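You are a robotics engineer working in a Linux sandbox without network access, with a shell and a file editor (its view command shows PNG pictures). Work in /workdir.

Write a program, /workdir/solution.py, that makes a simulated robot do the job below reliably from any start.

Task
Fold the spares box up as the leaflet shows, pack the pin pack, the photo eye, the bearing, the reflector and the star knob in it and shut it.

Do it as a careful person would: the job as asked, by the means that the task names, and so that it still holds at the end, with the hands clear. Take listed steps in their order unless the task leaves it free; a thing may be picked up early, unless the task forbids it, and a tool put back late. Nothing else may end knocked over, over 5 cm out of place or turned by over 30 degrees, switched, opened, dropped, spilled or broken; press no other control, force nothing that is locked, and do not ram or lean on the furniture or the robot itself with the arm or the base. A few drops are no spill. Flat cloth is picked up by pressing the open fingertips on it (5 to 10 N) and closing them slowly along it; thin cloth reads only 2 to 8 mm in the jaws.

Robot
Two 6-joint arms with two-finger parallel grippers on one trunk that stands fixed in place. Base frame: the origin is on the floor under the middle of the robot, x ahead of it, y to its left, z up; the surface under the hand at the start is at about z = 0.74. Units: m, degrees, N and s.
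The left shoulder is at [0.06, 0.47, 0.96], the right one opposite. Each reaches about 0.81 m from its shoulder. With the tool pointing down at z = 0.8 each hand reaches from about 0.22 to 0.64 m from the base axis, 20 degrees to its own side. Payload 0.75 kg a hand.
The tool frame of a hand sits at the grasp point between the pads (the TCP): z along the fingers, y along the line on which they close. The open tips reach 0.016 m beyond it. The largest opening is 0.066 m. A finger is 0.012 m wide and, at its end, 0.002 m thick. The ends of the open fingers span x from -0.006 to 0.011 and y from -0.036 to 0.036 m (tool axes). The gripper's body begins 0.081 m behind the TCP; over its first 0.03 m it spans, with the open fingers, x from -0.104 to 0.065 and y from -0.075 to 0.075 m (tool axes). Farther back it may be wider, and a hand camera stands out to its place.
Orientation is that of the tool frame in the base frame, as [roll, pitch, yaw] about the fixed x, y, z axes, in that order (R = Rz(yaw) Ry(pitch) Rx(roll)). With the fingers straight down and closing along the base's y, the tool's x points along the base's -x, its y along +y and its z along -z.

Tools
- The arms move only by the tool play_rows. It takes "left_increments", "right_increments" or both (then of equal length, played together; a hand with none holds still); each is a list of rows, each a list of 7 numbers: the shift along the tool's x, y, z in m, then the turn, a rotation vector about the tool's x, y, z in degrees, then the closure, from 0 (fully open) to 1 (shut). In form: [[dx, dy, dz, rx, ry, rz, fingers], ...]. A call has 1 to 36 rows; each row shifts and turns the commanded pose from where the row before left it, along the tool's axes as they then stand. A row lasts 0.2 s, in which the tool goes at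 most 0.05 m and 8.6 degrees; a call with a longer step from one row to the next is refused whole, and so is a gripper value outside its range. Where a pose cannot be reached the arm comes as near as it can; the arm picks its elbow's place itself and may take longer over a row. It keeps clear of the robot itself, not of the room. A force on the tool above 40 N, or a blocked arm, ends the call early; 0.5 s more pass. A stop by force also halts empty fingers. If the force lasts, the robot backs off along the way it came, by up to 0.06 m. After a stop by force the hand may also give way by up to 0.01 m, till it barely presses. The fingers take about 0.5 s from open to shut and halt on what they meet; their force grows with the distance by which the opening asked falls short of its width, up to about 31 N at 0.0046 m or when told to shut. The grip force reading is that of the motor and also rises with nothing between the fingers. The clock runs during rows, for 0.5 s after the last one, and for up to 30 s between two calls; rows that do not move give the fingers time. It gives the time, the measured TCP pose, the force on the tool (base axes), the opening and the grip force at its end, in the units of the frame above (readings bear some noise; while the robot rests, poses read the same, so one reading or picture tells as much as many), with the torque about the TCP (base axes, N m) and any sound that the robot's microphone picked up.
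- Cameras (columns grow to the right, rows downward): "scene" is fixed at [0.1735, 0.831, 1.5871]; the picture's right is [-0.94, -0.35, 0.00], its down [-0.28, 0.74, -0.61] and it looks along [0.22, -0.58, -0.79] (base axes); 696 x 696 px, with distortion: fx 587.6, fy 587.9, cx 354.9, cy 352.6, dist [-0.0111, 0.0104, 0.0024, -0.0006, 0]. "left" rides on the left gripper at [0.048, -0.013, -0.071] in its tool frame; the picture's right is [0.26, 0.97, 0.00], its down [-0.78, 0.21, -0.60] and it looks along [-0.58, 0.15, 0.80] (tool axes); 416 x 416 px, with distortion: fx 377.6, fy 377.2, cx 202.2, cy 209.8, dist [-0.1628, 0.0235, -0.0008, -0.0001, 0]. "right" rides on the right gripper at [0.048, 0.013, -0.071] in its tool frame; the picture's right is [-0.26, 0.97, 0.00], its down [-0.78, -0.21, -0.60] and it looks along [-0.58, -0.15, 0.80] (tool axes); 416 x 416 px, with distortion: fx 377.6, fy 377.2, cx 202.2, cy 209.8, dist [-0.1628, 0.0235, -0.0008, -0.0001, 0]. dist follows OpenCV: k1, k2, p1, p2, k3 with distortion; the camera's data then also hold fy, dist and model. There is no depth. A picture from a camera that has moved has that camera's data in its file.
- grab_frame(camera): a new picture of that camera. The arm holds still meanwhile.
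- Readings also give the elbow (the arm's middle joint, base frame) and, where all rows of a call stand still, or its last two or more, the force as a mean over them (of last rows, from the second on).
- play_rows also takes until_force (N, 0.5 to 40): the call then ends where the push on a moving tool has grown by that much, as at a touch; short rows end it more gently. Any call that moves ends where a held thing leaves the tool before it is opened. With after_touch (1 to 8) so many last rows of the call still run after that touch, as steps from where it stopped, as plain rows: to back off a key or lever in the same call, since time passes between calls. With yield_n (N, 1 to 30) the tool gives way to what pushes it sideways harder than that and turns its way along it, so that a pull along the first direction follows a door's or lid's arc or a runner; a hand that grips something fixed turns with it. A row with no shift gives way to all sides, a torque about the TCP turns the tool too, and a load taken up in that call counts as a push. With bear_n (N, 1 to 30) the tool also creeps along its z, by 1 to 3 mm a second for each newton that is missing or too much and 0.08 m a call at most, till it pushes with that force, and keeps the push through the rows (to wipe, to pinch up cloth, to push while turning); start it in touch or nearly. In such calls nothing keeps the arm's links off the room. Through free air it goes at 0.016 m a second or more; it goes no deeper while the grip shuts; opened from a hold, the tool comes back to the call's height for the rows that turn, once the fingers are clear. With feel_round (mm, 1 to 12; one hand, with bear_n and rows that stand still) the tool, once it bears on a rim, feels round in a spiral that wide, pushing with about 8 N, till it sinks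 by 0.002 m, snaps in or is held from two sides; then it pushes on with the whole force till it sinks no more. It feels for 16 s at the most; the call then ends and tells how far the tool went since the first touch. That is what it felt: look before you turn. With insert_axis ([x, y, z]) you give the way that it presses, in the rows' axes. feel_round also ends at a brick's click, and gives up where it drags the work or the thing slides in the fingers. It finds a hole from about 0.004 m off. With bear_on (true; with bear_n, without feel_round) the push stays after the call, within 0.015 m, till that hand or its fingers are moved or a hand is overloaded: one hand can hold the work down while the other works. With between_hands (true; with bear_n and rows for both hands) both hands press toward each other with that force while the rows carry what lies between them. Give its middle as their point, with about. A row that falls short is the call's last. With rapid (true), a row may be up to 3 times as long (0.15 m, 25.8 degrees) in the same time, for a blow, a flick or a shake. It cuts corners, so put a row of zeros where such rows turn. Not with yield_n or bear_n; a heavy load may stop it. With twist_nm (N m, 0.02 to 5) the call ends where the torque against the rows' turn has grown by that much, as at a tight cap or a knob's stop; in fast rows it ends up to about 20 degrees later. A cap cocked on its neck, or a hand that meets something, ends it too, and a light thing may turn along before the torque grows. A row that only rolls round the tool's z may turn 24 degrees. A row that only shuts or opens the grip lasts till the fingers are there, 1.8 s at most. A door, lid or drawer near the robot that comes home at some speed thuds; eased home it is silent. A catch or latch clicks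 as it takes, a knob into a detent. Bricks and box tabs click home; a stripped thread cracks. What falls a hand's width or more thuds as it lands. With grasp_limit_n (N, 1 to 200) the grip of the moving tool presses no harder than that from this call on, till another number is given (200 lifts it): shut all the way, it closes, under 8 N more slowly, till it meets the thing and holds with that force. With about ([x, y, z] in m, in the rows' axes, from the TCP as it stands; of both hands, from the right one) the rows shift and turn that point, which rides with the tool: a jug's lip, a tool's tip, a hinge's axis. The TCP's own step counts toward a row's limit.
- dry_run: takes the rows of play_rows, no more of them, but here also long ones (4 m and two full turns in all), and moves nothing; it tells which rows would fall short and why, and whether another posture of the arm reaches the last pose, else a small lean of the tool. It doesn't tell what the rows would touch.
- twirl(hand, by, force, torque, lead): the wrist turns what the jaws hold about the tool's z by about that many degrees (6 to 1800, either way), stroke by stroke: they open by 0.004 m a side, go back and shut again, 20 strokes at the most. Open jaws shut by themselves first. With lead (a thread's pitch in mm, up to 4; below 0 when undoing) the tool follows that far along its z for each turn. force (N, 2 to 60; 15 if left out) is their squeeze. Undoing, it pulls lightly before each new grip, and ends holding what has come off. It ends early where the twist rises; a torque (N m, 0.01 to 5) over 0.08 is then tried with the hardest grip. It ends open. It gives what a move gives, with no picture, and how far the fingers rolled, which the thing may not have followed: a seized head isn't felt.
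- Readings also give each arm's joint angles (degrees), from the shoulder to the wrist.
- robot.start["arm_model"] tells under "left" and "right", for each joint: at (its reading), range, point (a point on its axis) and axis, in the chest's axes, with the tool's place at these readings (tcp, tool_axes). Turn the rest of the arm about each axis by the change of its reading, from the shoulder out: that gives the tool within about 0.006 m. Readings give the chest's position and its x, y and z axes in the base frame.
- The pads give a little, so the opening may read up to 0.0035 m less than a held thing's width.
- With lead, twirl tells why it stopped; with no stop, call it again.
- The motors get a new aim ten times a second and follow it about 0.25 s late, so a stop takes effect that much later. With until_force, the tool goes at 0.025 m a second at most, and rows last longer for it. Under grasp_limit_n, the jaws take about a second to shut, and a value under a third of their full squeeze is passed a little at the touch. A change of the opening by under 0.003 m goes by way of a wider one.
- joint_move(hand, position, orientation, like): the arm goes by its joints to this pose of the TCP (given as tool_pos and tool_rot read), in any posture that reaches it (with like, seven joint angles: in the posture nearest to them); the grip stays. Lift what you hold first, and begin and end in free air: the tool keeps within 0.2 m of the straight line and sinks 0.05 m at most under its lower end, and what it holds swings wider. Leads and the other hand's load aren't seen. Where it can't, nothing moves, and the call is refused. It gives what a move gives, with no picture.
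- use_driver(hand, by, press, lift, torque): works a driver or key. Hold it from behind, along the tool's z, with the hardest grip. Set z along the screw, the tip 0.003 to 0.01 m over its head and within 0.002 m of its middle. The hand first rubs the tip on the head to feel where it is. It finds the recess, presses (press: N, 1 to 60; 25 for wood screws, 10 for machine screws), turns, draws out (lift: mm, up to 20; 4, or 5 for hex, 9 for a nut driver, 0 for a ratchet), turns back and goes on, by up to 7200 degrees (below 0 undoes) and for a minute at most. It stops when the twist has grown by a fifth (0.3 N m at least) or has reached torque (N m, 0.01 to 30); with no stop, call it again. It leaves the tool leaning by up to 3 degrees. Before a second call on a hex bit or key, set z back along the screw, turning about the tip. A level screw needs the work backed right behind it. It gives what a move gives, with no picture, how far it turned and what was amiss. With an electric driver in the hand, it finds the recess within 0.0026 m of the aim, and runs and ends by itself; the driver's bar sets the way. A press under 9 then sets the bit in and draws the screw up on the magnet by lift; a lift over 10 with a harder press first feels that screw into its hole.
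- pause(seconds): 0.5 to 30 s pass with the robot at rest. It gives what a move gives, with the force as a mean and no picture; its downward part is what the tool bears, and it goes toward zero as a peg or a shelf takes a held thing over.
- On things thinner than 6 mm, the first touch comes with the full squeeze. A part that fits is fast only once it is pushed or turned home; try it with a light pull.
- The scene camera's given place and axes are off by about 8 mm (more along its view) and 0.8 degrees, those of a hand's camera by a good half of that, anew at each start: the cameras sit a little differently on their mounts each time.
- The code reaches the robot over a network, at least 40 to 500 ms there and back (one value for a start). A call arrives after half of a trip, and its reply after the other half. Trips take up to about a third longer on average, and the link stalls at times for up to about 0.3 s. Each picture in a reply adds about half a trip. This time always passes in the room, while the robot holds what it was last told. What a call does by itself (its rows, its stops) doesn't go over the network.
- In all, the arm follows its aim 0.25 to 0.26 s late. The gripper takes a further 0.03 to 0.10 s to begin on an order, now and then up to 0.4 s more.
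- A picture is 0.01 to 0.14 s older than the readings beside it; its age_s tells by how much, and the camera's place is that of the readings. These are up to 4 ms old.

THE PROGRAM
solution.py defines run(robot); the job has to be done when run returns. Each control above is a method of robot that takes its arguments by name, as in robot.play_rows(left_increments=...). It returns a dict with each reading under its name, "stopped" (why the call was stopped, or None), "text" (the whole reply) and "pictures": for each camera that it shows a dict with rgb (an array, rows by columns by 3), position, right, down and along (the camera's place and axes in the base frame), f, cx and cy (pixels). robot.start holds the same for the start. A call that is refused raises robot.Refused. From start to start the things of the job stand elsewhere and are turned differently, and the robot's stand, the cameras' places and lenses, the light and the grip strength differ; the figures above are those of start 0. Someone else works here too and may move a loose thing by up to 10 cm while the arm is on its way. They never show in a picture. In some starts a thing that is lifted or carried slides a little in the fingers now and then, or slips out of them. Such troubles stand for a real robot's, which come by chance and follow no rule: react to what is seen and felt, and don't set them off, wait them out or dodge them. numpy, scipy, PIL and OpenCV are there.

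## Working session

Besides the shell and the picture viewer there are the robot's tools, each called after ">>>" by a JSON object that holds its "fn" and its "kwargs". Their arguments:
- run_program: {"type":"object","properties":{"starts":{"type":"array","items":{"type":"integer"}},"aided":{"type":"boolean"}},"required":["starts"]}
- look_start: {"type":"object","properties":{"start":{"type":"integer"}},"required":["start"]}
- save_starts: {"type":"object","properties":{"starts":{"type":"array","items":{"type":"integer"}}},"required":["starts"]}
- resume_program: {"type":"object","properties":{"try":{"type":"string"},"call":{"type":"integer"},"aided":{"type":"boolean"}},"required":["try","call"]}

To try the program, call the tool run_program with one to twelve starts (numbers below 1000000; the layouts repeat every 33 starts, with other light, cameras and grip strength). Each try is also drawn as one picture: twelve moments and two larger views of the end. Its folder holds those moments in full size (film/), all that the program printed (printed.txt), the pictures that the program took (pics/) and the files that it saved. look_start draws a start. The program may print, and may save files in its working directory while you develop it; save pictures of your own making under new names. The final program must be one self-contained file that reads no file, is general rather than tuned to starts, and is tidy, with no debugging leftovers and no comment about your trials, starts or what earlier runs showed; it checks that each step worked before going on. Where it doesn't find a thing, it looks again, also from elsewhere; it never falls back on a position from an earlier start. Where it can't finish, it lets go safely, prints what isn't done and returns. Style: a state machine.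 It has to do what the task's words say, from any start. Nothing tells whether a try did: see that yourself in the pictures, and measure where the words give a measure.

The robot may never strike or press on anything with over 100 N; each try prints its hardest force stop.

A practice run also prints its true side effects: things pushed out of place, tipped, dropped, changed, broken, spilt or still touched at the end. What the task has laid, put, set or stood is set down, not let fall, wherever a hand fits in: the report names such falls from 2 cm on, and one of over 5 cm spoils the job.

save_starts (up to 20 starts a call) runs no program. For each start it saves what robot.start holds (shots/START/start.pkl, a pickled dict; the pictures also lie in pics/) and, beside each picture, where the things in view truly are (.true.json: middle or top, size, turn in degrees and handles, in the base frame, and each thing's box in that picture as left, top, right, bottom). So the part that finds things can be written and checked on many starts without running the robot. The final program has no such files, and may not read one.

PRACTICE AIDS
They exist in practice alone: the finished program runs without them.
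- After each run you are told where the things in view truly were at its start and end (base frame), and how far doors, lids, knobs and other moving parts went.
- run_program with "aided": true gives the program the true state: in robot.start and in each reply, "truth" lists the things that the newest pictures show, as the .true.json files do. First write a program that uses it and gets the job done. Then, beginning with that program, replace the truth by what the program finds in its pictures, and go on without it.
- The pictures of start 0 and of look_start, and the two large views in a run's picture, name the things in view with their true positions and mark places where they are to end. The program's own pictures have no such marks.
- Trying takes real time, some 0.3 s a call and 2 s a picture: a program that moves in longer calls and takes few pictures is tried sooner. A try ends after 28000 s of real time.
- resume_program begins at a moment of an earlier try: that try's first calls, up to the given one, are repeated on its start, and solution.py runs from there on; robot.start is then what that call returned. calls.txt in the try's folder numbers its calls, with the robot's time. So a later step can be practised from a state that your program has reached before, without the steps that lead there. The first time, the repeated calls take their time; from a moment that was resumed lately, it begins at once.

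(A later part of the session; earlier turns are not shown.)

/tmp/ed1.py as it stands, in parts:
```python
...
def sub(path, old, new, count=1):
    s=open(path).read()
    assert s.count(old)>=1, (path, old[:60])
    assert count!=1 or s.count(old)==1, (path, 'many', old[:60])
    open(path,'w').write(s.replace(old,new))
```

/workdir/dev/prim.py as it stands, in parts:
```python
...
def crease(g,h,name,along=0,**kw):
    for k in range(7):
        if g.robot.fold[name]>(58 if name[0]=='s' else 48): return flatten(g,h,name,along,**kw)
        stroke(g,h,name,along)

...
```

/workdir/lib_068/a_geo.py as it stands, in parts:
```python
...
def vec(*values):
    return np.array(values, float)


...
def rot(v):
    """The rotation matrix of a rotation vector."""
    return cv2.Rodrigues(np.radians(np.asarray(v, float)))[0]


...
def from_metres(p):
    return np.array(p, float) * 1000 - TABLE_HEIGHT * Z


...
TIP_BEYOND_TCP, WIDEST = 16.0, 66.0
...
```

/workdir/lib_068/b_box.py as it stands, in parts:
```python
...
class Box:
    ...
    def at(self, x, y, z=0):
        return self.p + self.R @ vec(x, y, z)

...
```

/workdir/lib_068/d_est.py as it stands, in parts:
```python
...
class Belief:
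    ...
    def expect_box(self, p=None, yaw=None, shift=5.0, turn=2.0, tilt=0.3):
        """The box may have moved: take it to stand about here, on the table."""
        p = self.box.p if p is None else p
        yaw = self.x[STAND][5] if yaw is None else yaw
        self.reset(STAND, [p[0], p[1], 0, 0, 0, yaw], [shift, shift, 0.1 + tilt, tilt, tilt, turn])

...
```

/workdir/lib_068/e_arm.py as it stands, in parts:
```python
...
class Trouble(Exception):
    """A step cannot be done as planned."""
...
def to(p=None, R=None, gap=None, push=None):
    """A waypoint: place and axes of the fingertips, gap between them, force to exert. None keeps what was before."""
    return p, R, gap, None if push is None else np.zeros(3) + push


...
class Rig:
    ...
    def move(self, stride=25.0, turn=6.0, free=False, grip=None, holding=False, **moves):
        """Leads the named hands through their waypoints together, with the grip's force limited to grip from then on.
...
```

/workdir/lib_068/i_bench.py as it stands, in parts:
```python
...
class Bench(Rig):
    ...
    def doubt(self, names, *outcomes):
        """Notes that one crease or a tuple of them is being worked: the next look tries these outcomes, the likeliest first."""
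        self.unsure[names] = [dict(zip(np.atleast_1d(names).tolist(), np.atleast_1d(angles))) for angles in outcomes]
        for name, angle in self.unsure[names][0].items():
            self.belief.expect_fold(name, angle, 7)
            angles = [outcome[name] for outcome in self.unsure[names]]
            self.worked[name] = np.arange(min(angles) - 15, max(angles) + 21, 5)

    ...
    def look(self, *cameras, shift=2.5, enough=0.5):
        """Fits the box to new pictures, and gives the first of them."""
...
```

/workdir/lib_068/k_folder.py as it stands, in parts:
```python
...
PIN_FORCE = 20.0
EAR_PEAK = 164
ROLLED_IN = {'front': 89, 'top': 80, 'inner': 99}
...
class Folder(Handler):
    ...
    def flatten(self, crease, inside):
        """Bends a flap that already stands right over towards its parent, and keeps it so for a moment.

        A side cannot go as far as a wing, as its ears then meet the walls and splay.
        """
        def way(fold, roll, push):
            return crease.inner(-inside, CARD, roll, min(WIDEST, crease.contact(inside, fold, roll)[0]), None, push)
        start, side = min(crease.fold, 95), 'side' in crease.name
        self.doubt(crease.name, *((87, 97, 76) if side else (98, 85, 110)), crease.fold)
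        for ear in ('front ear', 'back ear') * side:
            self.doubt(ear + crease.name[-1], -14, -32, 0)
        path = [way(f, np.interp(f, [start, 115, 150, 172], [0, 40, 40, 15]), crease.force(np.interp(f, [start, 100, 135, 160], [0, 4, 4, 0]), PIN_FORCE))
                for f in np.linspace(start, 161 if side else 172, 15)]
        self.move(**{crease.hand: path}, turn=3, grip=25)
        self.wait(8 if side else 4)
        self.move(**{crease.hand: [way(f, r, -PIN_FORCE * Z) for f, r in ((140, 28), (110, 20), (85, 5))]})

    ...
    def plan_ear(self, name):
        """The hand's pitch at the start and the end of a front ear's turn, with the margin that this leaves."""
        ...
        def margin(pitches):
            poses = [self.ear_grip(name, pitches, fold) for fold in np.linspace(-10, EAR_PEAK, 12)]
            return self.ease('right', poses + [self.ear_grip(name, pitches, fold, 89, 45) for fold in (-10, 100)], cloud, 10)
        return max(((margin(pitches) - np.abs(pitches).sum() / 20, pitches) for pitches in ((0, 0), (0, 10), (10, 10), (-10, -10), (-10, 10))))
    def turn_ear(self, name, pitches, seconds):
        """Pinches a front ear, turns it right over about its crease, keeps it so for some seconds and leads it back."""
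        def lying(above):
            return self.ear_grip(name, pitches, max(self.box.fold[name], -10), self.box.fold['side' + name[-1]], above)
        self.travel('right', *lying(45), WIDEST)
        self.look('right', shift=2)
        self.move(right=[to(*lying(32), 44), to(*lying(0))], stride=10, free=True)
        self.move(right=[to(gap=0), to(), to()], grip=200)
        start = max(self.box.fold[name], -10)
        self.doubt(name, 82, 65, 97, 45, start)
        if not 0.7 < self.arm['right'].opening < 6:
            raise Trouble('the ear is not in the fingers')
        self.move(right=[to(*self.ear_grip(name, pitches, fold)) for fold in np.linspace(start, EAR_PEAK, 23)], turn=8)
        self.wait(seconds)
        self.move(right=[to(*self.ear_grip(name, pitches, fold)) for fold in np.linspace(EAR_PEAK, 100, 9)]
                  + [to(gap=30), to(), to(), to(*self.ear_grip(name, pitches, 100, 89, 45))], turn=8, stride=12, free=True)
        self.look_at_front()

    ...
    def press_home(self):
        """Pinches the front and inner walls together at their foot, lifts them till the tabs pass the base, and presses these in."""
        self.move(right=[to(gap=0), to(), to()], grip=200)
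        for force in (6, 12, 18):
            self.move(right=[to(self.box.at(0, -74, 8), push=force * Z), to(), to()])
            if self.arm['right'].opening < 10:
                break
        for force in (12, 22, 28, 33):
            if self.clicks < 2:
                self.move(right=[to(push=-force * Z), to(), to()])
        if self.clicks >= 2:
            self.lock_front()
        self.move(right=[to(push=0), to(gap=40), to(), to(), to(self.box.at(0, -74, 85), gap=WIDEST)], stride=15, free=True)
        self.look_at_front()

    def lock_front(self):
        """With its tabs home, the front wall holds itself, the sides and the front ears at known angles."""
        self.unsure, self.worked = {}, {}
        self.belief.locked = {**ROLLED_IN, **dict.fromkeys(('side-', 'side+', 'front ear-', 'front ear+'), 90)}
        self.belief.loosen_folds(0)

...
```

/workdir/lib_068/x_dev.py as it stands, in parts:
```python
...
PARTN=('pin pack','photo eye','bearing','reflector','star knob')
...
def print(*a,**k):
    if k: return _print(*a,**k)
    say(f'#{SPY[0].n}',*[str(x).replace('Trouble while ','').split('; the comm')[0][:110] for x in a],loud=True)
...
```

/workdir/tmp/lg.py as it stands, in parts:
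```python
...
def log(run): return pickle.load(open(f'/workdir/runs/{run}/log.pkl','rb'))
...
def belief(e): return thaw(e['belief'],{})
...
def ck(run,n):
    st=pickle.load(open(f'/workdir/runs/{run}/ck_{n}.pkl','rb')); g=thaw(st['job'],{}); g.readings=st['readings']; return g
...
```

```bash
cd /workdir; cat > tmp/final.py <<'E'
exec(open('/workdir/tmp/lg.py').read())
for d in sorted(glob.glob(f'/workdir/runs/{sys.argv[1]}_*')):
    run=d.split('/')[-1]; L=log(run); f=L[-1]['fold']; parts={}; box=None
    for e in L:
        box=e['truth'].get('spares box',box)
        for k in PARTN:
            if k in e['truth'] and box and e['tag']=='pack': t=e['truth'][k]; parts[k]=((from_metres(t['centre'])-from_metres(box['centre']))@rot(box['yaw']*Z),t['tilt'])
    print(run,' '.join(f"{v:.0f}" for v in f.values()),'|',' '.join(f"{parts[k][0].round().astype(int)}{'T' if parts[k][1]>10 else ''}" if k in parts else '?' for k in PARTN))
print(list(f))
E
python tmp/final.py 068; grep -n "fold_sides" -A95 runs/068_start52/log.txt | cut -c1-200 | head -150
```

```text
068_start51 90 80 99 91 92 87 90 90 100 98 91 90 100 97 | [-55   1  13] [-11 -20  12] [ 40 -24  10] [52 31 10] [-3 39 14]
068_start52 89 79 100 89 94 86 90 90 101 98 90 -69 101 100 | [-58   4  13] [-14 -27  12] [ 40 -27  10] [49 27 10] [-4 38 14]
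068_start54 89 81 98 88 92 88 90 90 101 99 91 90 101 98 | [-51   5  13] [-11 -21  12] [ 40 -24  10] [48 25 10] [-2 40 14]
068_start55 89 80 98 88 93 87 90 90 99 96 91 90 101 95 | [-56   1  13] [-11 -11  12] [ 43 -28  10] [49 28 10] [-6 38 14]
068_start56 90 80 99 88 93 86 90 90 98 97 91 90 100 98 | [-54   2  13] [ -8 -16  12] [ 42 -24  10] [50 29 10] [-3 39 14]
068_start57 89 81 98 91 94 85 90 90 105 97 90 90 95 97 | [-54   6  13] [ -9 -25  12] [ 42 -28  10] [50 31 10] [-1 37 14]
068_start60 90 80 99 91 93 87 89 90 101 98 90 90 101 98 | [-51  -1  13] [-11 -25  12] [ 37 -30  10] [47 25 10] [-1 34 14]
068_start61 89 80 99 89 94 86 90 90 101 96 90 90 100 96 | [-54  -1  13] [-11 -26  12] [ 40 -28  10] [49 28 10] [-1 38 14]
068_start64 90 80 99 88 94 86 90 90 98 96 90 90 101 97 | [-58   1  13] [-10 -11  12] [ 40 -27  10] [49 27 10] [-5 38 14]
068_start70 90 80 99 88 92 88 90 90 99 98 91 90 101 96 | [-50   1  13] [-12 -16  12] [ 39 -27  10] [52 29 10] [ 3 42 14]
068_start74 89 80 99 91 93 86 90 90 100 99 90 90 99 98 | [-51  -1  13] [ -9 -26  12] [ 42 -29  10] [51 30 10] [ 1 32 14]
068_start79 90 80 99 88 94 86 90 90 93 98 90 90 98 96 | [-54  -2  13] [-14 -18  12] [ 41 -30  10] [49 23 10] [-7 33 14]
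['front', 'top', 'inner', 'back', 'lid', 'flap', 'side+', 'front ear+', 'back ear+', 'wing+', 'side-', 'front ear-', 'back ear-', 'wing-']
14:#19 t=53 [82s cpu 6] fold_sides
15- #19 work side- 0 along0 pitch0 at [475.  303.6] 49
16-  #21 look l 161/17 err[-1.1  6.1] 0.5  
17-  #23 look l 85/19 err[-1.9  7.1] 0.4  
18-  #36 look l+s 581/60 err[0.3 5.8] 1.3  ->side-=2
19- #36 work side- 0 along0 pitch0 at [474.7 303.2] 49
20-  #38 look l 88/18 err[-0.9  7.1] 1.2  
21-  #50 look l+s 591/42 err[0.8 5.9] 1.1  ->side-=12
22- #50 work side- 10 along0 pitch0 at [476.2 304.1] 49
23-  #52 look l 79/18 err[-0.7  7.2] 1.0  
24-  #60 look l+s 570/33 err[0.8 5.5] 0.6  ->side-=34
25- #60 work side- 34 along0 pitch0 at [484.2 315.5] 49
26-  #62 look l 132/5 err[0.4 6.3] 0.4  
27-  #69 look l+s 550/37 err[0.9 5.4] 0.4  ->side-=69
28- #69 work side- 69 along0 pitch0 at [486.1 316.6] 50
29-  #71 look l 152/7 err[0.8 6. ] 0.3  
30-  #80 look l+s 559/45 err[0.8 6.2] 1.1 front ear-=0(-32) ->side-=90 ->front ear-=0 ->back ear-=-35
31-  WRONG front ear- 0->-32
32- #80 work side+ 0 along0 pitch0 at [488.2 317.8] 50
33-  #82 look l 142/29 err[-1.2  7. ] 1.2 front ear-=0(-32) 
34-  #84 look l 109/15 err[-2.6  7.7] 1.3  
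35-  #98 look l+s 399/68 err[0.4 5.4] 0.5 front ear-=-0(-32) ->side+=9
36-  WRONG front ear- -0->-32
37- #98 work side+ 10 along0 pitch0 at [485.6 315.6] 50
38-  #100 look l 85/28 err[-1.4  6.2] 0.6 front ear-=-0(-32) 
39-   MSG#105 stopped in row 3 (left hand): the held thing left the tool; the commanded pose is now the measured one
40-  #109 look l+s 292/24 err[0.9 5.3] 1.2  ->side+=31
41- #109 work side+ 31 along0 pitch0 at [474.1 307.7] 49
42-  #111 look l 100/2 err[-0.5  5.6] 1.4 front ear-=-0(-32) 
43-  WRONG front ear- -0->-32
44-  #119 look l+s 316/27 err[0.6 5.3] 0.3 front ear-=-0(-32) ->side+=59
45-  WRONG front ear- -0->-32
46- #119 work side+ 59 along0 pitch0 at [473.4 306.7] 49
47-  #121 look l 114/12 err[-0.2  5. ] 0.6 front ear-=-0(-32) 
48-  WRONG front ear- -0->-32
49-  #130 look l+s 345/71 err[1.3 5.4] 0.7 front ear-=-0(-32) ->side+=88 ->front ear+=-14 ->back ear+=-14
50-  WRONG front ear- -0->-32
51-#130 t=246 [406s cpu 19] clear_stand
52- #130 take pin pack [305.6 -50.5] right [70. 15.  0.]
53-   spot pin pack r True [304.4 -48.7] err [ 3.6 -0.3] 1 z11 tilt0
54- #142 take reflector [495.1 -88.8] right [110.  15.   0.]
55-   spot reflector r True [493.1 -83.6] err [4.9 1.6] 1 z8 tilt0
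56- #153 take star knob [574.6 -34.2] right [40.3 33.   0. ]
57-   spot star knob r True [574.5 -32.6] err [3.5 6.6]  z12 tilt0
58-#164 t=318 [492s cpu 22] fold_front_ears
59- #164 take photo eye [ 418.  -166.9] right [347.  15.   0.]
60-   spot photo eye r True [ 418.8 -163. ] err [-0.8  3. ] 1 z10 tilt0
61- #175 take bearing [395.9  -1.7] right [54.3 15.   0. ]
62-   spot bearing r True [396.1  -1.1] err [3.9 2.1]  z8 tilt0
63- #186 carry from [469.7 303.6] 48 to [398.   -6.5]
64-  #189 look l 150/84 err[0.3 4.8] 0.5 front ear-=-0(-32) 
65-  WRONG front ear- -0->-32
66-  #195 look l+s 497/48 err[3.9 3.1] 0.6 front ear-=-0(-32) 
67-  WRONG front ear- -0->-32
68-  #198 look l+s 445/33 err[4.1 3.4] 0.7  
69- #200 turn_ear front ear- (0, 0) 1.5
70-  #202 look r 36/17 err[4.  2.6] 0.5 front ear-=6(-32) 
71-  WRONG front ear- 6->-32
72-   MSG#203 stopped in row 6 (right hand): the force on the tool passed its limit at 43 N (the readings are from after the stop); the commande
73-#203 folding in the front ears: stopped in row 6 (right hand): the force on the tool passed its limit at 43 N (the 
74-#203 t=400 [600s cpu 24] recover
75-  #210 look s 436/54 err[3.7 2.7] 0.6 side-=92(80) front ear-=7(-27) 
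76-  WRONG front ear- 7->-27
77-#210 t=419 [626s cpu 25] fold_front_ears
78-  #213 look l+s 421/59 err[4.1 3.4] 0.7 side-=92(80) back ear-=-36(-32) 
79- #215 turn_ear front ear- (-10, -10) 1.5
80-  #217 look r 39/22 err[3.7 2.7] 0.6 front ear-=6(-27) back ear-=-36(-32) 
81-  WRONG front ear- 6->-27
82-#219 folding in the front ears: the ear is not in the fingers
83-#219 t=439 [656s cpu 26] recover
84-  #226 look s 438/52 err[3.9 2.9] 0.6 side-=93(80) front ear-=10(-29) back ear-=-38(-32) ->front ear-=10
85-  WRONG front ear- 10->-29
86-#226 t=457 [684s cpu 27] fold_front_ears
87-  #229 look l+s 418/54 err[3.9 3.7] 0.7 side-=92(80) back ear-=-39(-32) 
88- #231 turn_ear front ear- (-10, -10) 1.5
89-  #233 look r 43/23 err[3.9 3.1] 0.7 side-=93(80) front ear-=6(-29) back ear-=-39(-32) 
90-  WRONG front ear- 6->-29
91-#235 folding in the front ears: the ear is not in the fingers
92-#235 t=478 [716s cpu 28] recover
93-  #242 look s 445/53 err[4.1 2.9] 0.6 side-=93(80) front ear-=8(-30) back ear-=-40(-32) ->front ear-=8
94-  WRONG front ear- 8->-30
95-#242 t=496 [745s cpu 30] fold_front_ears
96-  #245 look l+s 429/48 err[4.4 3.4] 0.7 side-=93(80) back ear-=-40(-32) 
97- #247 turn_ear front ear- (-10, -10) 1.5
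98-  #249 look r 42/21 err[4.4 3. ] 0.7 front ear-=6(-30) back ear-=-40(-32) 
99-  WRONG front ear- 6->-30
100-#251 folding in the front ears: the ear is not in the fingers
101-#251 t=517 [776s cpu 31] recover
102-  #258 look s 444/77 err[4.4 3.3] 0.7 side-=94(81) front ear-=65(-30) back ear-=-41(-32) ->front ear-=65
103-  WRONG front ear- 65->-30
104-#258 t=536 [805s cpu 32] fold_front_ears
105-  #261 look l+s 427/50 err[4.3 3.8] 0.7 side-=94(81) back ear-=-41(-32) 
106- #263 turn_ear front ear- (0, 0) 5
107-  #265 look r 143/31 err[5.8 2.1] 0.6 side-=94(81) front ear-=65(-30) back ear-=-41(-32) 
108-  WRONG front ear- 65->-30
109-#267 folding in the front ears: the ear is not in the fingers
--
271:END #651 t=1353 real 2070s cpu 78s None {'survey': 1, 'calibrate': 2, 'make_room': 1, 'fold_sides': 10, 'clear_stand': 4, 'fold_front_ears': 12, 'lift_front': 2, 'roll_front': 2, 'fold_back_ears':
```

```bash
cd /workdir && sed -n 109,150p runs/068_start52/log.txt | cut -c1-200; cat tmp/ov.py; python tmp/ov.py 068_start52:79,80,194,195,198,202,258,265,324,325
```

```text
#267 folding in the front ears: the ear is not in the fingers
#267 t=555 [832s cpu 33] recover
  #274 look s 436/77 err[4.5 3.3] 0.7 side-=94(81) front ear-=82(-30) back ear-=-41(-32) ->front ear-=82
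  WRONG front ear- 82->-30
#274 t=571 [854s cpu 35] fold_front_ears
  #277 look l+s 426/48 err[4.6 3.9] 0.7 side-=94(81) back ear-=-41(-32) 
 #279 turn_ear front ear+ (0, 10) 1.5
  #281 look r 76/37 err[4.2 3.9] 0.4 side-=94(81) back ear-=-41(-32) 
  #289 look r+s 597/114 err[4.7 3.2] 1.2 side-=94(82) front ear-=72(-30) back ear-=-41(-32) ->front ear+=84
  WRONG front ear- 72->-30
 #289 turn_ear front ear- (-10, -10) 5
  #291 look r 125/48 err[5.5 2. ] 1.2 side-=94(82) front ear-=72(-30) back ear-=-41(-32) 
#293 folding in the front ears: the ear is not in the fingers
#293 t=618 [931s cpu 38] recover
  #300 look s 470/68 err[4.1 3.3] 1.0 side-=94(82) front ear-=65(-30) back ear-=-40(-32) ->front ear-=65
  WRONG front ear- 65->-30
#300 t=635 [953s cpu 40] fold_front_ears
  #303 look l+s 433/46 err[4.  4.2] 1.0 side-=94(82) back ear-=-40(-32) 
 #305 turn_ear front ear- (-10, -10) 5
  #307 look r 105/32 err[5.4 2.7] 1.0 side-=94(82) front ear-=65(-30) back ear-=-40(-32) 
  WRONG front ear- 65->-30
#309 folding in the front ears: the ear is not in the fingers
#309 t=654 [978s cpu 41] recover
  #316 look s 471/59 err[3.6 3. ] 1.0 side-=94(82) front ear-=82(-30) back ear-=-40(-32) ->front ear-=82
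  WRONG front ear- 82->-30
#316 t=671 [998s cpu 43] fold_front_ears
#316 t=671 [998s cpu 43] lift_front
 #316 work inner 0 along0 pitch0 at [392.4   2. ] 0
  #318 look r 68/3 err[3.5 2.5] 1.1 side-=94(82) front ear-=82(-30) back ear-=-40(-32) 
  WRONG front ear- 82->-30
  #320 look r 54/1 err[3.  2.8] 1.0 side-=94(82) front ear-=82(-30) 
  WRONG front ear- 82->-30
  #335 look r+s 506/71 err[3.7 2.9] 0.9 top=-0(5) inner=15(10) side-=94(82) front ear-=82(-30) ->inner=15
  WRONG front ear- 82->-30
#335 t=701 [1039s cpu 44] roll_front
  #339 look l+s 439/52 err[3.7 3. ] 0.9 top=-0(5) side-=94(82) front ear-=82(-30) back ear-=-40(-32) 
  WRONG front ear- 82->-30
 #341 roll
  #343 look r 47/6 err[3.1 3.6] 0.8 top=-0(5) inner=15(10) side-=94(82) back ear-=-40(-32) 
   MSG#349 stopped in row 5 (right hand): the held thing left the tool; the commanded pose is now the measured one
   MSG#350 stopped in row 1 (right hand): the held thing left the tool; the commanded pose is now the measured one
   MSG#359 heard: click, click
"""ov.py [t] RUN:n,n ... overlays of refits (t: with the true folds)"""
_a=__import__('sys').argv[1:]; __name__='x'; exec(open('/workdir/tmp/relook.py').read())
ims=[]; T=False
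for a in _a:
    if a in 'tf': T=a=='t'; continue
    run,ns=a.split(':'); G=groups(log(run))
    for n in ns.split(','):
        grp=min(G,key=lambda g:abs(g[-1]['n']-int(n)))
        if T:
            for e in grp: e['belief']['x'][FOLDS]=[grp[-1]['fold'][k] for k in CREASES]; e['unsure']={}
        b,views=refit(grp); print(n,b.matched.sum(),b.missed.sum(),{k:(round(b.box.fold[k]),round(t),int(b.matched[NAMES.index(k)]),int(b.missed[NAMES.index(k)])) for k,t in grp[-1]['fold'].items() if abs(t-b.box.fold[k])>3})
        ims+=[label(overlay(b,v),n) for v in views]
sheet(ims,cols=min(3,len(ims)),size=520)
79 588 62 {}
80 559 45 {'front ear-': (0, -32, 0, 3)}
194 497 49 {'front ear-': (0, -32, 1, 1)}
195 504 96 {'front ear-': (0, -32, 3, 28)}
198 445 33 {'front ear-': (0, -32, 0, 0)}
202 35 17 {'front ear-': (6, -32, 6, 17)}
258 442 80 {'side-': (94, 81, 0, 0), 'front ear-': (65, -30, 6, 30), 'back ear-': (-41, -32, 33, 22)}
265 141 32 {'side-': (94, 81, 0, 0), 'front ear-': (65, -30, 0, 26), 'back ear-': (-41, -32, 0, 0)}
324 54 1 {'side-': (94, 82, 0, 0), 'front ear-': (82, -30, 0, 0), 'back ear-': (-40, -32, 0, 0)}
325 54 1 {'side-': (94, 82, 0, 0), 'front ear-': (82, -30, 0, 0), 'back ear-': (-40, -32, 0, 0)}
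```

```bash
cd /workdir && grep -c WRONG runs/068*/log.txt; for s in 51 54 55 56 57 60 61 64 70 74 79; do echo == $s; grep -h "WRONG\|poor fit" runs/068_start$s/log.txt | tr '\n' ';' | cut -c1-500; echo; done
```

```text
runs/068_start51/log.txt:1
runs/068_start52/log.txt:50
runs/068_start54/log.txt:1
runs/068_start55/log.txt:0
runs/068_start56/log.txt:1
runs/068_start57/log.txt:5
runs/068_start60/log.txt:0
runs/068_start61/log.txt:0
runs/068_start64/log.txt:3
runs/068_start70/log.txt:0
runs/068_start74/log.txt:0
runs/068_start79/log.txt:1
== 51
  WRONG inner 12->99;  #484 poor fit 207/170;

== 54
  #308 poor fit 74/56;  #557 poor fit 51/53;  WRONG flap 70->88;

== 55
  #373 poor fit 41/37;  #602 poor fit 54/50;

== 56
  WRONG back ear+ -1->-18;

== 57
  WRONG front ear- 0->-30;  WRONG front ear- -4->-30;  WRONG front ear- -4->-30;  WRONG front ear- -4->-30;  #231 poor fit 32/28;  WRONG front ear- -4->-30;  #546 poor fit 45/46;

== 60
  #348 poor fit 61/55;

== 61
  #624 poor fit 57/44;

== 64
  WRONG top 57->79;  WRONG top 58->79;  WRONG flap 70->86;

== 70
  #217 poor fit 50/39;

== 74
  #328 poor fit 68/51;

== 79
  WRONG top 57->80;
```

View /workdir/tmp/m.png

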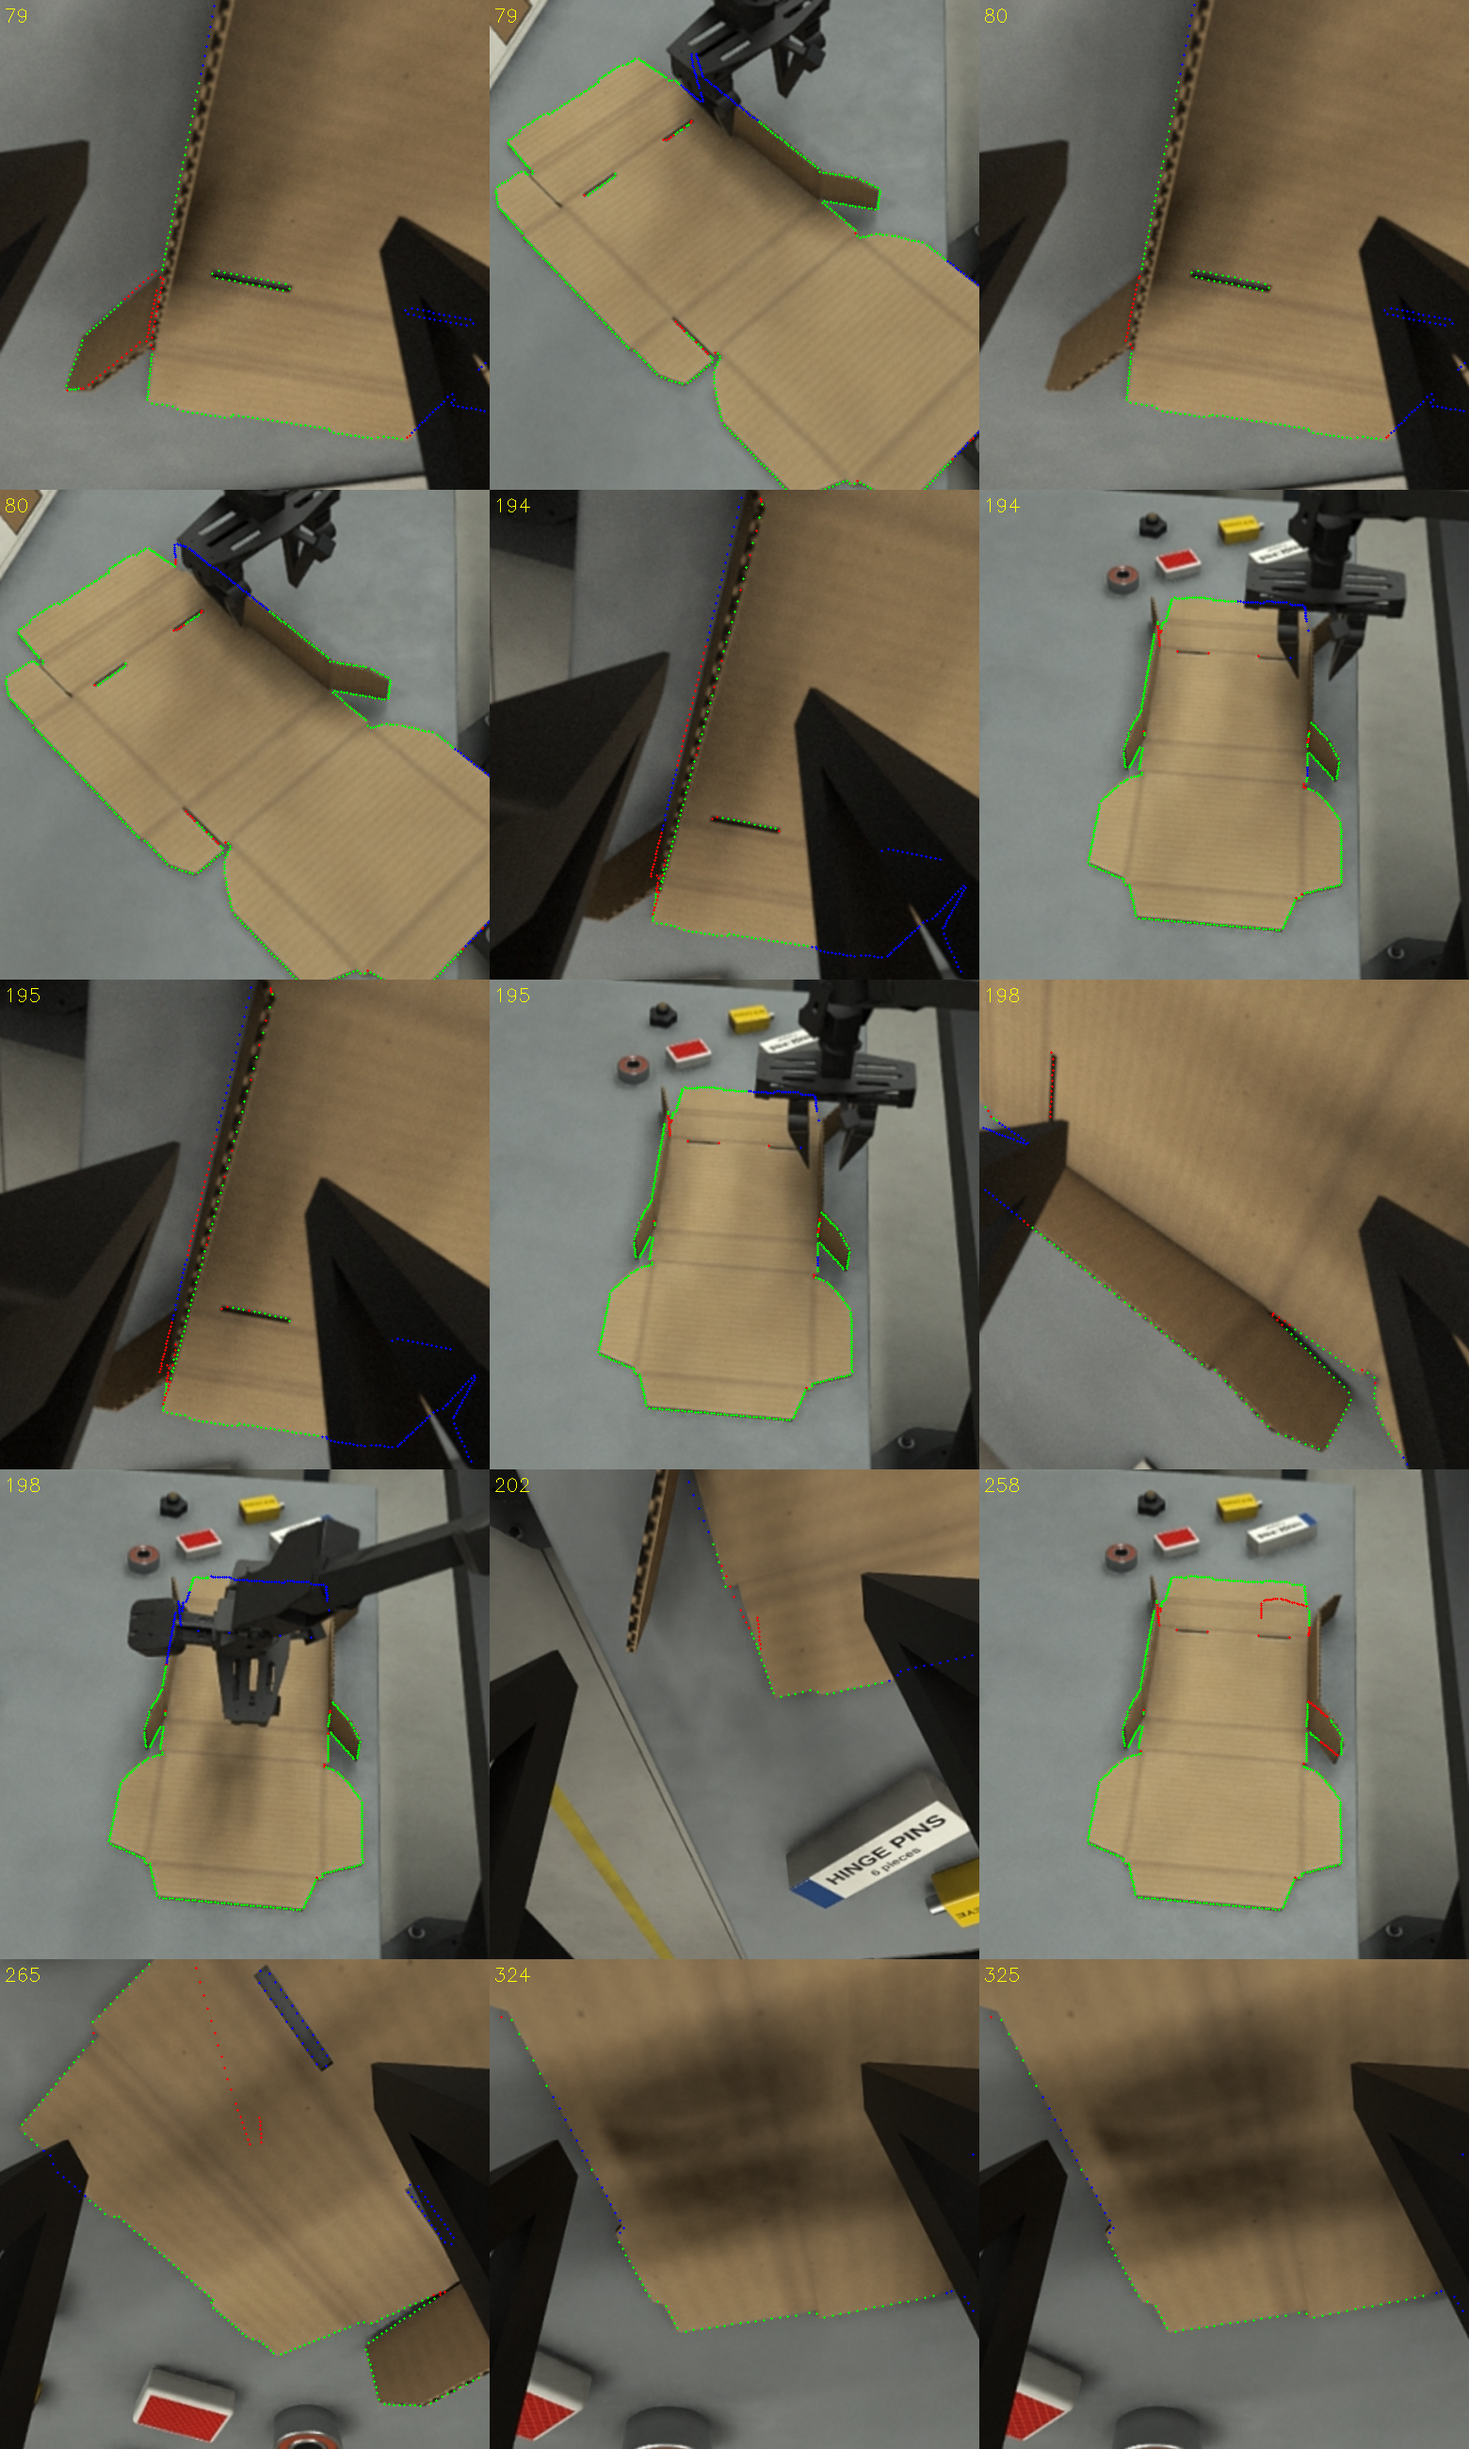

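```bash
cd /workdir && grep -B4 -A2 "WRONG inner" runs/068_start51/log.txt | cut -c1-170; for s in 55 60 64 70 79; do echo == $s; grep -B2 -A2 "passed its limit" runs/068_start$s/log.txt | cut -c1-130; done; for s in 57 74 79; do echo == $s;  grep -B4 -A7 "not rightly\|came down" runs/068_start$s/log.txt | cut -c1-150; done
```

```text
 #269 roll
  #271 look r 59/15 err[ 3.1 -0.2] 0.3 back ear-=-28(-34) 
   MSG#285 heard: click, click
  #288 look r+s 456/29 err[ 1.2 -2.1] -0.3 inner=12(99) front ear+=86(90) side-=86(90) front ear-=85(90) back ear-=-29(-34) ->front=90 ->top=80 ->inner=12
  WRONG inner 12->99
#289 t=613 [970s cpu 34] fold_back_ears
  #293 look r+s 449/69 err[ 2.1 -1.2] -0.2  
== 55
  #88 look l 161/8 err[ 5.2 -2.3] -0.8  
   MSG#91 stopped in row 29 (left hand): the held thing left the tool; the commanded pose is now the measured one
   MSG#94 stopped in row 2 (left hand): the force on the tool passed its limit at 40 N (the readings are from after the stop); the
  #98 look l+s 553/37 err[ 5.8 -2. ] -0.5  ->side-=76 ->front ear-=1 ->back ear-=-1
 #98 work side- 76 along0 pitch-20 at [528.2 237. ] 9
--
  #123 look l 132/30 err[ 5.4 -1.8] -0.2  
   MSG#126 stopped in row 27 (left hand): the held thing left the tool; the commanded pose is now the measured one
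   MSG#129 stopped in row 2 (left hand): the force on the tool passed its limit at 40 N (the readings are from after the stop); th
  #133 look l+s 543/86 err[ 5.1 -1.5] -0.8  ->side-=86 ->front ear-=-11 ->back ear-=-14
 #133 carry from [553.9 237.5] 9 to [388. 260.]
--
  #145 look l 128/26 err[ 5.4 -1.6] -0.3  
   MSG#148 stopped in row 29 (left hand): the held thing left the tool; the commanded pose is now the measured one
   MSG#151 stopped in row 2 (left hand): the force on the tool passed its limit at 47 N (the readings are from after the stop); th
  #155 look l+s 595/84 err[ 4.8 -1.2] -0.6  ->side-=91 ->front ear-=-30 ->back ear-=-33
 #155 work side+ 0 along0 pitch0 at [394.2 263.2] 1
--
  #217 look l 145/18 err[ 4.1 -0.8] 0.4  
   MSG#220 stopped in row 28 (left hand): the held thing left the tool; the commanded pose is now the measured one
   MSG#223 stopped in row 5 (left hand): the force on the tool passed its limit at 40 N (the readings are from after the stop); th
  #227 look l+s 560/63 err[ 4.8 -1. ] 0.0 front ear+=-14(-24) ->side+=87 ->front ear+=-14 ->back ear+=-24
#227 t=462 [772s cpu 34] clear_stand
== 60
  #56 look l 109/12 err[0.  4.4] 0.3  
   MSG#59 stopped in row 22 (left hand): the held thing left the tool; the commanded pose is now the measured one
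   MSG#62 stopped in row 2 (left hand): the force on the tool passed its limit at 50 N (the readings are from after the stop); the
  #66 look l+s 489/28 err[1.6 4. ] 0.2  ->side-=76 ->front ear-=3 ->back ear-=2
 #66 work side- 76 along0 pitch0 at [455.4 352. ] -28
  #68 look l 111/13 err[1.9 4.2] 0.4  
   MSG#71 stopped in row 28 (left hand): the held thing left the tool; the commanded pose is now the measured one
   MSG#74 stopped in row 1 (left hand): the force on the tool passed its limit at 46 N (the readings are from after the stop); the
  #78 look l+s 534/37 err[1.4 3.2] 0.1  ->side-=79 ->front ear-=1 ->back ear-=0
 #78 work side- 79 along0 pitch0 at [472.6 342.8] -25
  #80 look l 111/14 err[1.8 3.6] 0.2  
   MSG#83 stopped in row 30 (left hand): the held thing left the tool; the commanded pose is now the measured one
   MSG#86 stopped in row 2 (left hand): the force on the tool passed its limit at 47 N (the readings are from after the stop); the
  #90 look l+s 522/63 err[1.5 4.1] 0.9  ->side-=84 ->front ear-=-3 ->back ear-=-4
 #90 work side- 84 along0 pitch0 at [492.5 336.9] -20
--
 #186 work side+ 72 along0 pitch10 at [432.3 380.4] -29
  #188 look l 68/28 err[-1.5  6.6] 0.7  
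   MSG#191 stopped in row 30 (left hand): the force on the tool passed its limit at 40 N (the readings are from after the stop); t
  #195 look l+s 635/54 err[-2.6  4.6] 0.6  ->side+=77 ->front ear+=-3 ->back ear+=-1
 #195 work side+ 77 along0 pitch10 at [405.6 402.4] -33
== 64
 #73 work side- 69 along0 pitch0 at [431.9 264.8] -11
  #75 look l 157/12 err[0.4 0.5] -0.6  
   MSG#80 stopped in row 2 (left hand): the force on the tool passed its limit at 40 N (the readings are from after the stop); the
  #84 look l+s 580/80 err[-1.1  0.8] -0.6 back ear-=-25(-31) ->side-=90 ->front ear-=-28 ->back ear-=-25
 #84 work side+ 0 along0 pitch10 at [439.1 264.2] -11
== 70
 #44 work side- 35 along0 pitch0 at [395.6 263.2] -20
  #46 look l 150/3 err[-2.4 -1.8] -0.4  
   MSG#49 stopped in row 19 (left hand): the force on the tool passed its limit at 43 N (the readings are from after the stop); th
  #53 look l+s 439/36 err[-2.1 -3.8] 0.1  ->side-=67
 #53 work side- 67 along0 pitch0 at [406.1 261.8] -19
--
 #361 work wing+ 70 along0 pitch0 at [378.3  -7. ] 1
  #363 look l 69/35 err[-6.2 -0.8] 0.7  
   MSG#366 stopped in row 2 (left hand): the force on the tool passed its limit at 40 N (the readings are from after the stop); th
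  #370 look l+s 378/32 err[-5.4 -3.2] 0.7  ->wing+=71
 #370 work wing+ 71 along0 pitch0 at [379.4  -6.8] 1
== 79
 #118 work side+ 68 along0 pitch20 at [384.4 305.2] -37
  #120 look l 69/28 err[11.6 -3.3] -0.2 side+=69(73) 
   MSG#123 stopped in row 24 (left hand): the force on the tool passed its limit at 40 N (the readings are from after the stop); t
  #127 look l+s 527/59 err[10.4 -3.8] -0.0 side+=71(75) ->side+=71 ->front ear+=-3 ->back ear+=1
 #127 work side+ 71 along0 pitch20 at [369.6 319.8] -39
--
  #142 look l 127/18 err[12.2 -3.1] -0.4  
   MSG#145 stopped in row 27 (left hand): the held thing left the tool; the commanded pose is now the measured one
   MSG#148 stopped in row 2 (left hand): the force on the tool passed its limit at 46 N (the readings are from after the stop); th
  #152 look l+s 559/44 err[10.8 -3.5] -0.8  ->side-=86 ->front ear-=-9 ->back ear-=-10
#152 t=329 [538s cpu 23] clear_stand
== 57
  #18 look s 556/36 err[ 3.8 -1.5] 0.0  
#18 t=48 [66s cpu 6] make_room
 #18 take reflector [519.6  11.7] right [167. -30. -12.]
   spot reflector r True [521.4  14.4] err [-0.4 -2.4] 0 z8 tilt0
#23 moving the parts out of the way: the reflector is not rightly in the fingers
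#23 t=59 [81s cpu 6] recover
  #27 look s 554/36 err[ 3.8 -1.5] 0.1  
#27 t=66 [95s cpu 7] make_room
 #27 take reflector [520.6  25.4] left [347.  15. -12.]
   spot reflector l True [521.1  27.2] err [ 1.9 -2.2] 0 z8 tilt0
#38 t=90 [131s cpu 8] fold_sides
 #38 work side+ 0 along0 pitch0 at [421.2 227.5] 3
== 74
 #173 take bearing [488.   30.2] right [49.4 24.   0. ]
   spot bearing r True [488.7  33.3] err [ 6.3 -9.3]  z8 tilt0
 #184 take reflector [576.7  45. ] left [283.  24.  12.]
   spot reflector l True [579.7  48.9] err [ 3.3 -9.9] 0 z8 tilt0
#191 making room for the folded box: the reflector is not rightly in the fingers
#191 t=437 [650s cpu 25] recover
  #196 look s 590/30 err[ 6.9 -6.6] -0.5  
   spot reflector s False [579.7  48.9] err [-73.7  43.1] 0 z8 tilt0
#196 t=453 [670s cpu 26] clear_stand
 #196 take reflector [499.9  98.6] left [283.  15.   0.]
   spot reflector l True [502.1  99.5] err [ 3.9 -7.5] 0 z8 tilt0
#208 t=487 [711s cpu 28] fold_front_ears
== 79
   spot reflector r True [319.1 -14.7] err [ 8.9 -7.3] 1 z8 tilt0
#175 t=382 [608s cpu 25] fold_front_ears
 #175 take pin pack [ 312.8 -166.1] right [422.  15.   0.]
   spot pin pack r True [ 294.  -164.6] err [-1.  -7.4] 0 z11 tilt0
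#179 folding in the front ears: the fingers came down on the pin pack
#179 t=391 [619s cpu 26] recover
  #183 look s 631/10 err[10.3 -3.4] -0.9  
   spot pin pack s False [ 294.  -164.6] err [-41.  -15.4] -1 z11 tilt0
   spot photo eye s True [ 428.7 -191.1] err [13.3 -6.9] 0 z10 tilt0
#183 t=398 [632s cpu 28] fold_front_ears
 #183 take photo eye [ 428.7 -191.1] right [317.  15.   0.]
   spot photo eye r True [ 432.3 -185.2] err [  9.7 -12.8] 0 z10 tilt0
```

```bash
cd /workdir && cat > /tmp/e.py <<'E'
exec(open('/tmp/ed1.py').read())
K='/workdir/lib/k_folder.py'
sub(K,"""        for ear in ('front ear', 'back ear') * side:
            self.doubt(ear + crease.name[-1], -14, -32, 0)
""","""        if side:
            self.doubt(('front ear' + crease.name[-1], 'back ear' + crease.name[-1]), (-14, -14), (-32, -32), (0, 0))
""")
sub(K,"A side cannot go as far as a wing, as its ears then meet the walls and splay.","A side cannot go as far as a wing, as its ears then meet the walls and splay, both alike.")
sub(K,"""            self.lock_front()
        self.move(right=[to(push=0), to(gap=40), to(), to(), to(self.box.at(0, -74, 85), gap=WIDEST)], stride=15, free=True)
""","""            self.lock_front()
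""".replace("            self.lock_front()\n","@@"))
sub(K,"""        if self.clicks >= 2:
@@""","""        self.move(right=[to(push=0), to(gap=40), to(), to(), to(self.box.at(0, -74, 85), gap=WIDEST)], stride=15, free=True)
        if self.clicks >= 2:
            self.lock_front()
""")
sub(K,"EAR_PEAK = 164","EAR_SPLAY, EAR_PEAK = -22, 164")
sub(K,"np.linspace(-10, EAR_PEAK, 12)","np.linspace(EAR_SPLAY, EAR_PEAK, 12)")
sub(K,"for fold in (-10, 100)]","for fold in (EAR_SPLAY, 100)]")
sub(K,"max(self.box.fold[name], -10), self.box.fold","max(self.box.fold[name], EAR_SPLAY), self.box.fold")
sub(K,"""        self.look('right', shift=2)
        self.move(right=[to(*lying(32), 44), to(*lying(0))], stride=10, free=True)
        self.move(right=[to(gap=0), to(), to()], grip=200)
        start = max(self.box.fold[name], -10)
        self.doubt(name, 82, 65, 97, 45, start)
        if not 0.7 < self.arm['right'].opening < 6:
            raise Trouble('the ear is not in the fingers')
""","""        self.doubt(name, *(self.box.fold[name] + vec(0, -18, -36, 18)))
        self.look('right', shift=2)
        start = max(self.box.fold[name], EAR_SPLAY)
        self.doubt(name, self.box.fold[name], -36, -18, 0)
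        self.move(right=[to(*lying(32), 44), to(*lying(0))], stride=10, free=True)
        self.move(right=[to(gap=0), to(), to()], grip=200)
        if not 0.7 < self.arm['right'].opening < 6:
            raise Trouble('the ear is not in the fingers')
        self.doubt(name, 82, 65, 97, 45, start)
""")
E
python /tmp/e.py; sed -n '/def press_home/,/def lock_front/p' lib/k_folder.py; cat > tmp/q3.py <<'E'
exec(open('/workdir/tmp/lg.py').read())
g=ck('068_start52',195)
g.arm['left'].cloud=lambda:vec(2000,0,0)[None]
for p in g.parts: p.p=None
for x in (356,388,408,430,448):
  for yaw in (-5,0,5):
    o=[]
    for S in (-10,-22):
        EAR_SPLAY=S
        g.belief.expect_box(vec(x,2-0.85*(max(x-20,388)-388),0),yaw); o+=[f"{g.plan_ear(n)[0]:.1f}" for n in('front ear-','front ear+')]
    print(x,yaw,o)
E
python tmp/q3.py
```

```text
    def press_home(self):
        """Pinches the front and inner walls together at their foot, lifts them till the tabs pass the base, and presses these in."""
        self.move(right=[to(gap=0), to(), to()], grip=200)
        for force in (6, 12, 18):
            self.move(right=[to(self.box.at(0, -74, 8), push=force * Z), to(), to()])
            if self.arm['right'].opening < 10:
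                break
        for force in (12, 22, 28, 33):
            if self.clicks < 2:
                self.move(right=[to(push=-force * Z), to(), to()])
        self.move(right=[to(push=0), to(gap=40), to(), to(), to(self.box.at(0, -74, 85), gap=WIDEST)], stride=15, free=True)
        if self.clicks >= 2:
            self.lock_front()
        self.look_at_front()

    def lock_front(self):
356 -5 ['-2.7', '12.0', '-15.3', '12.0']
356 0 ['5.9', '11.7', '-12.3', '11.7']
356 5 ['12.0', '11.5', '5.2', '11.5']
388 -5 ['11.0', '11.5', '-15.1', '11.5']
388 0 ['12.0', '9.4', '5.8', '9.4']
388 5 ['12.0', '4.3', '11.0', '4.3']
408 -5 ['12.0', '7.8', '-0.3', '7.9']
408 0 ['12.0', '0.2', '8.6', '0.2']
408 5 ['12.0', '-14.6', '12.0', '-14.5']
430 -5 ['12.0', '5.0', '4.8', '5.0']
430 0 ['12.0', '-4.3', '11.0', '-4.3']
430 5 ['12.0', '-24.4', '12.0', '-24.3']
448 -5 ['12.0', '1.1', '8.9', '1.1']
448 0 ['12.0', '-13.6', '12.0', '-13.6']
448 5 ['12.0', '-28.8', '12.0', '-28.7']
```

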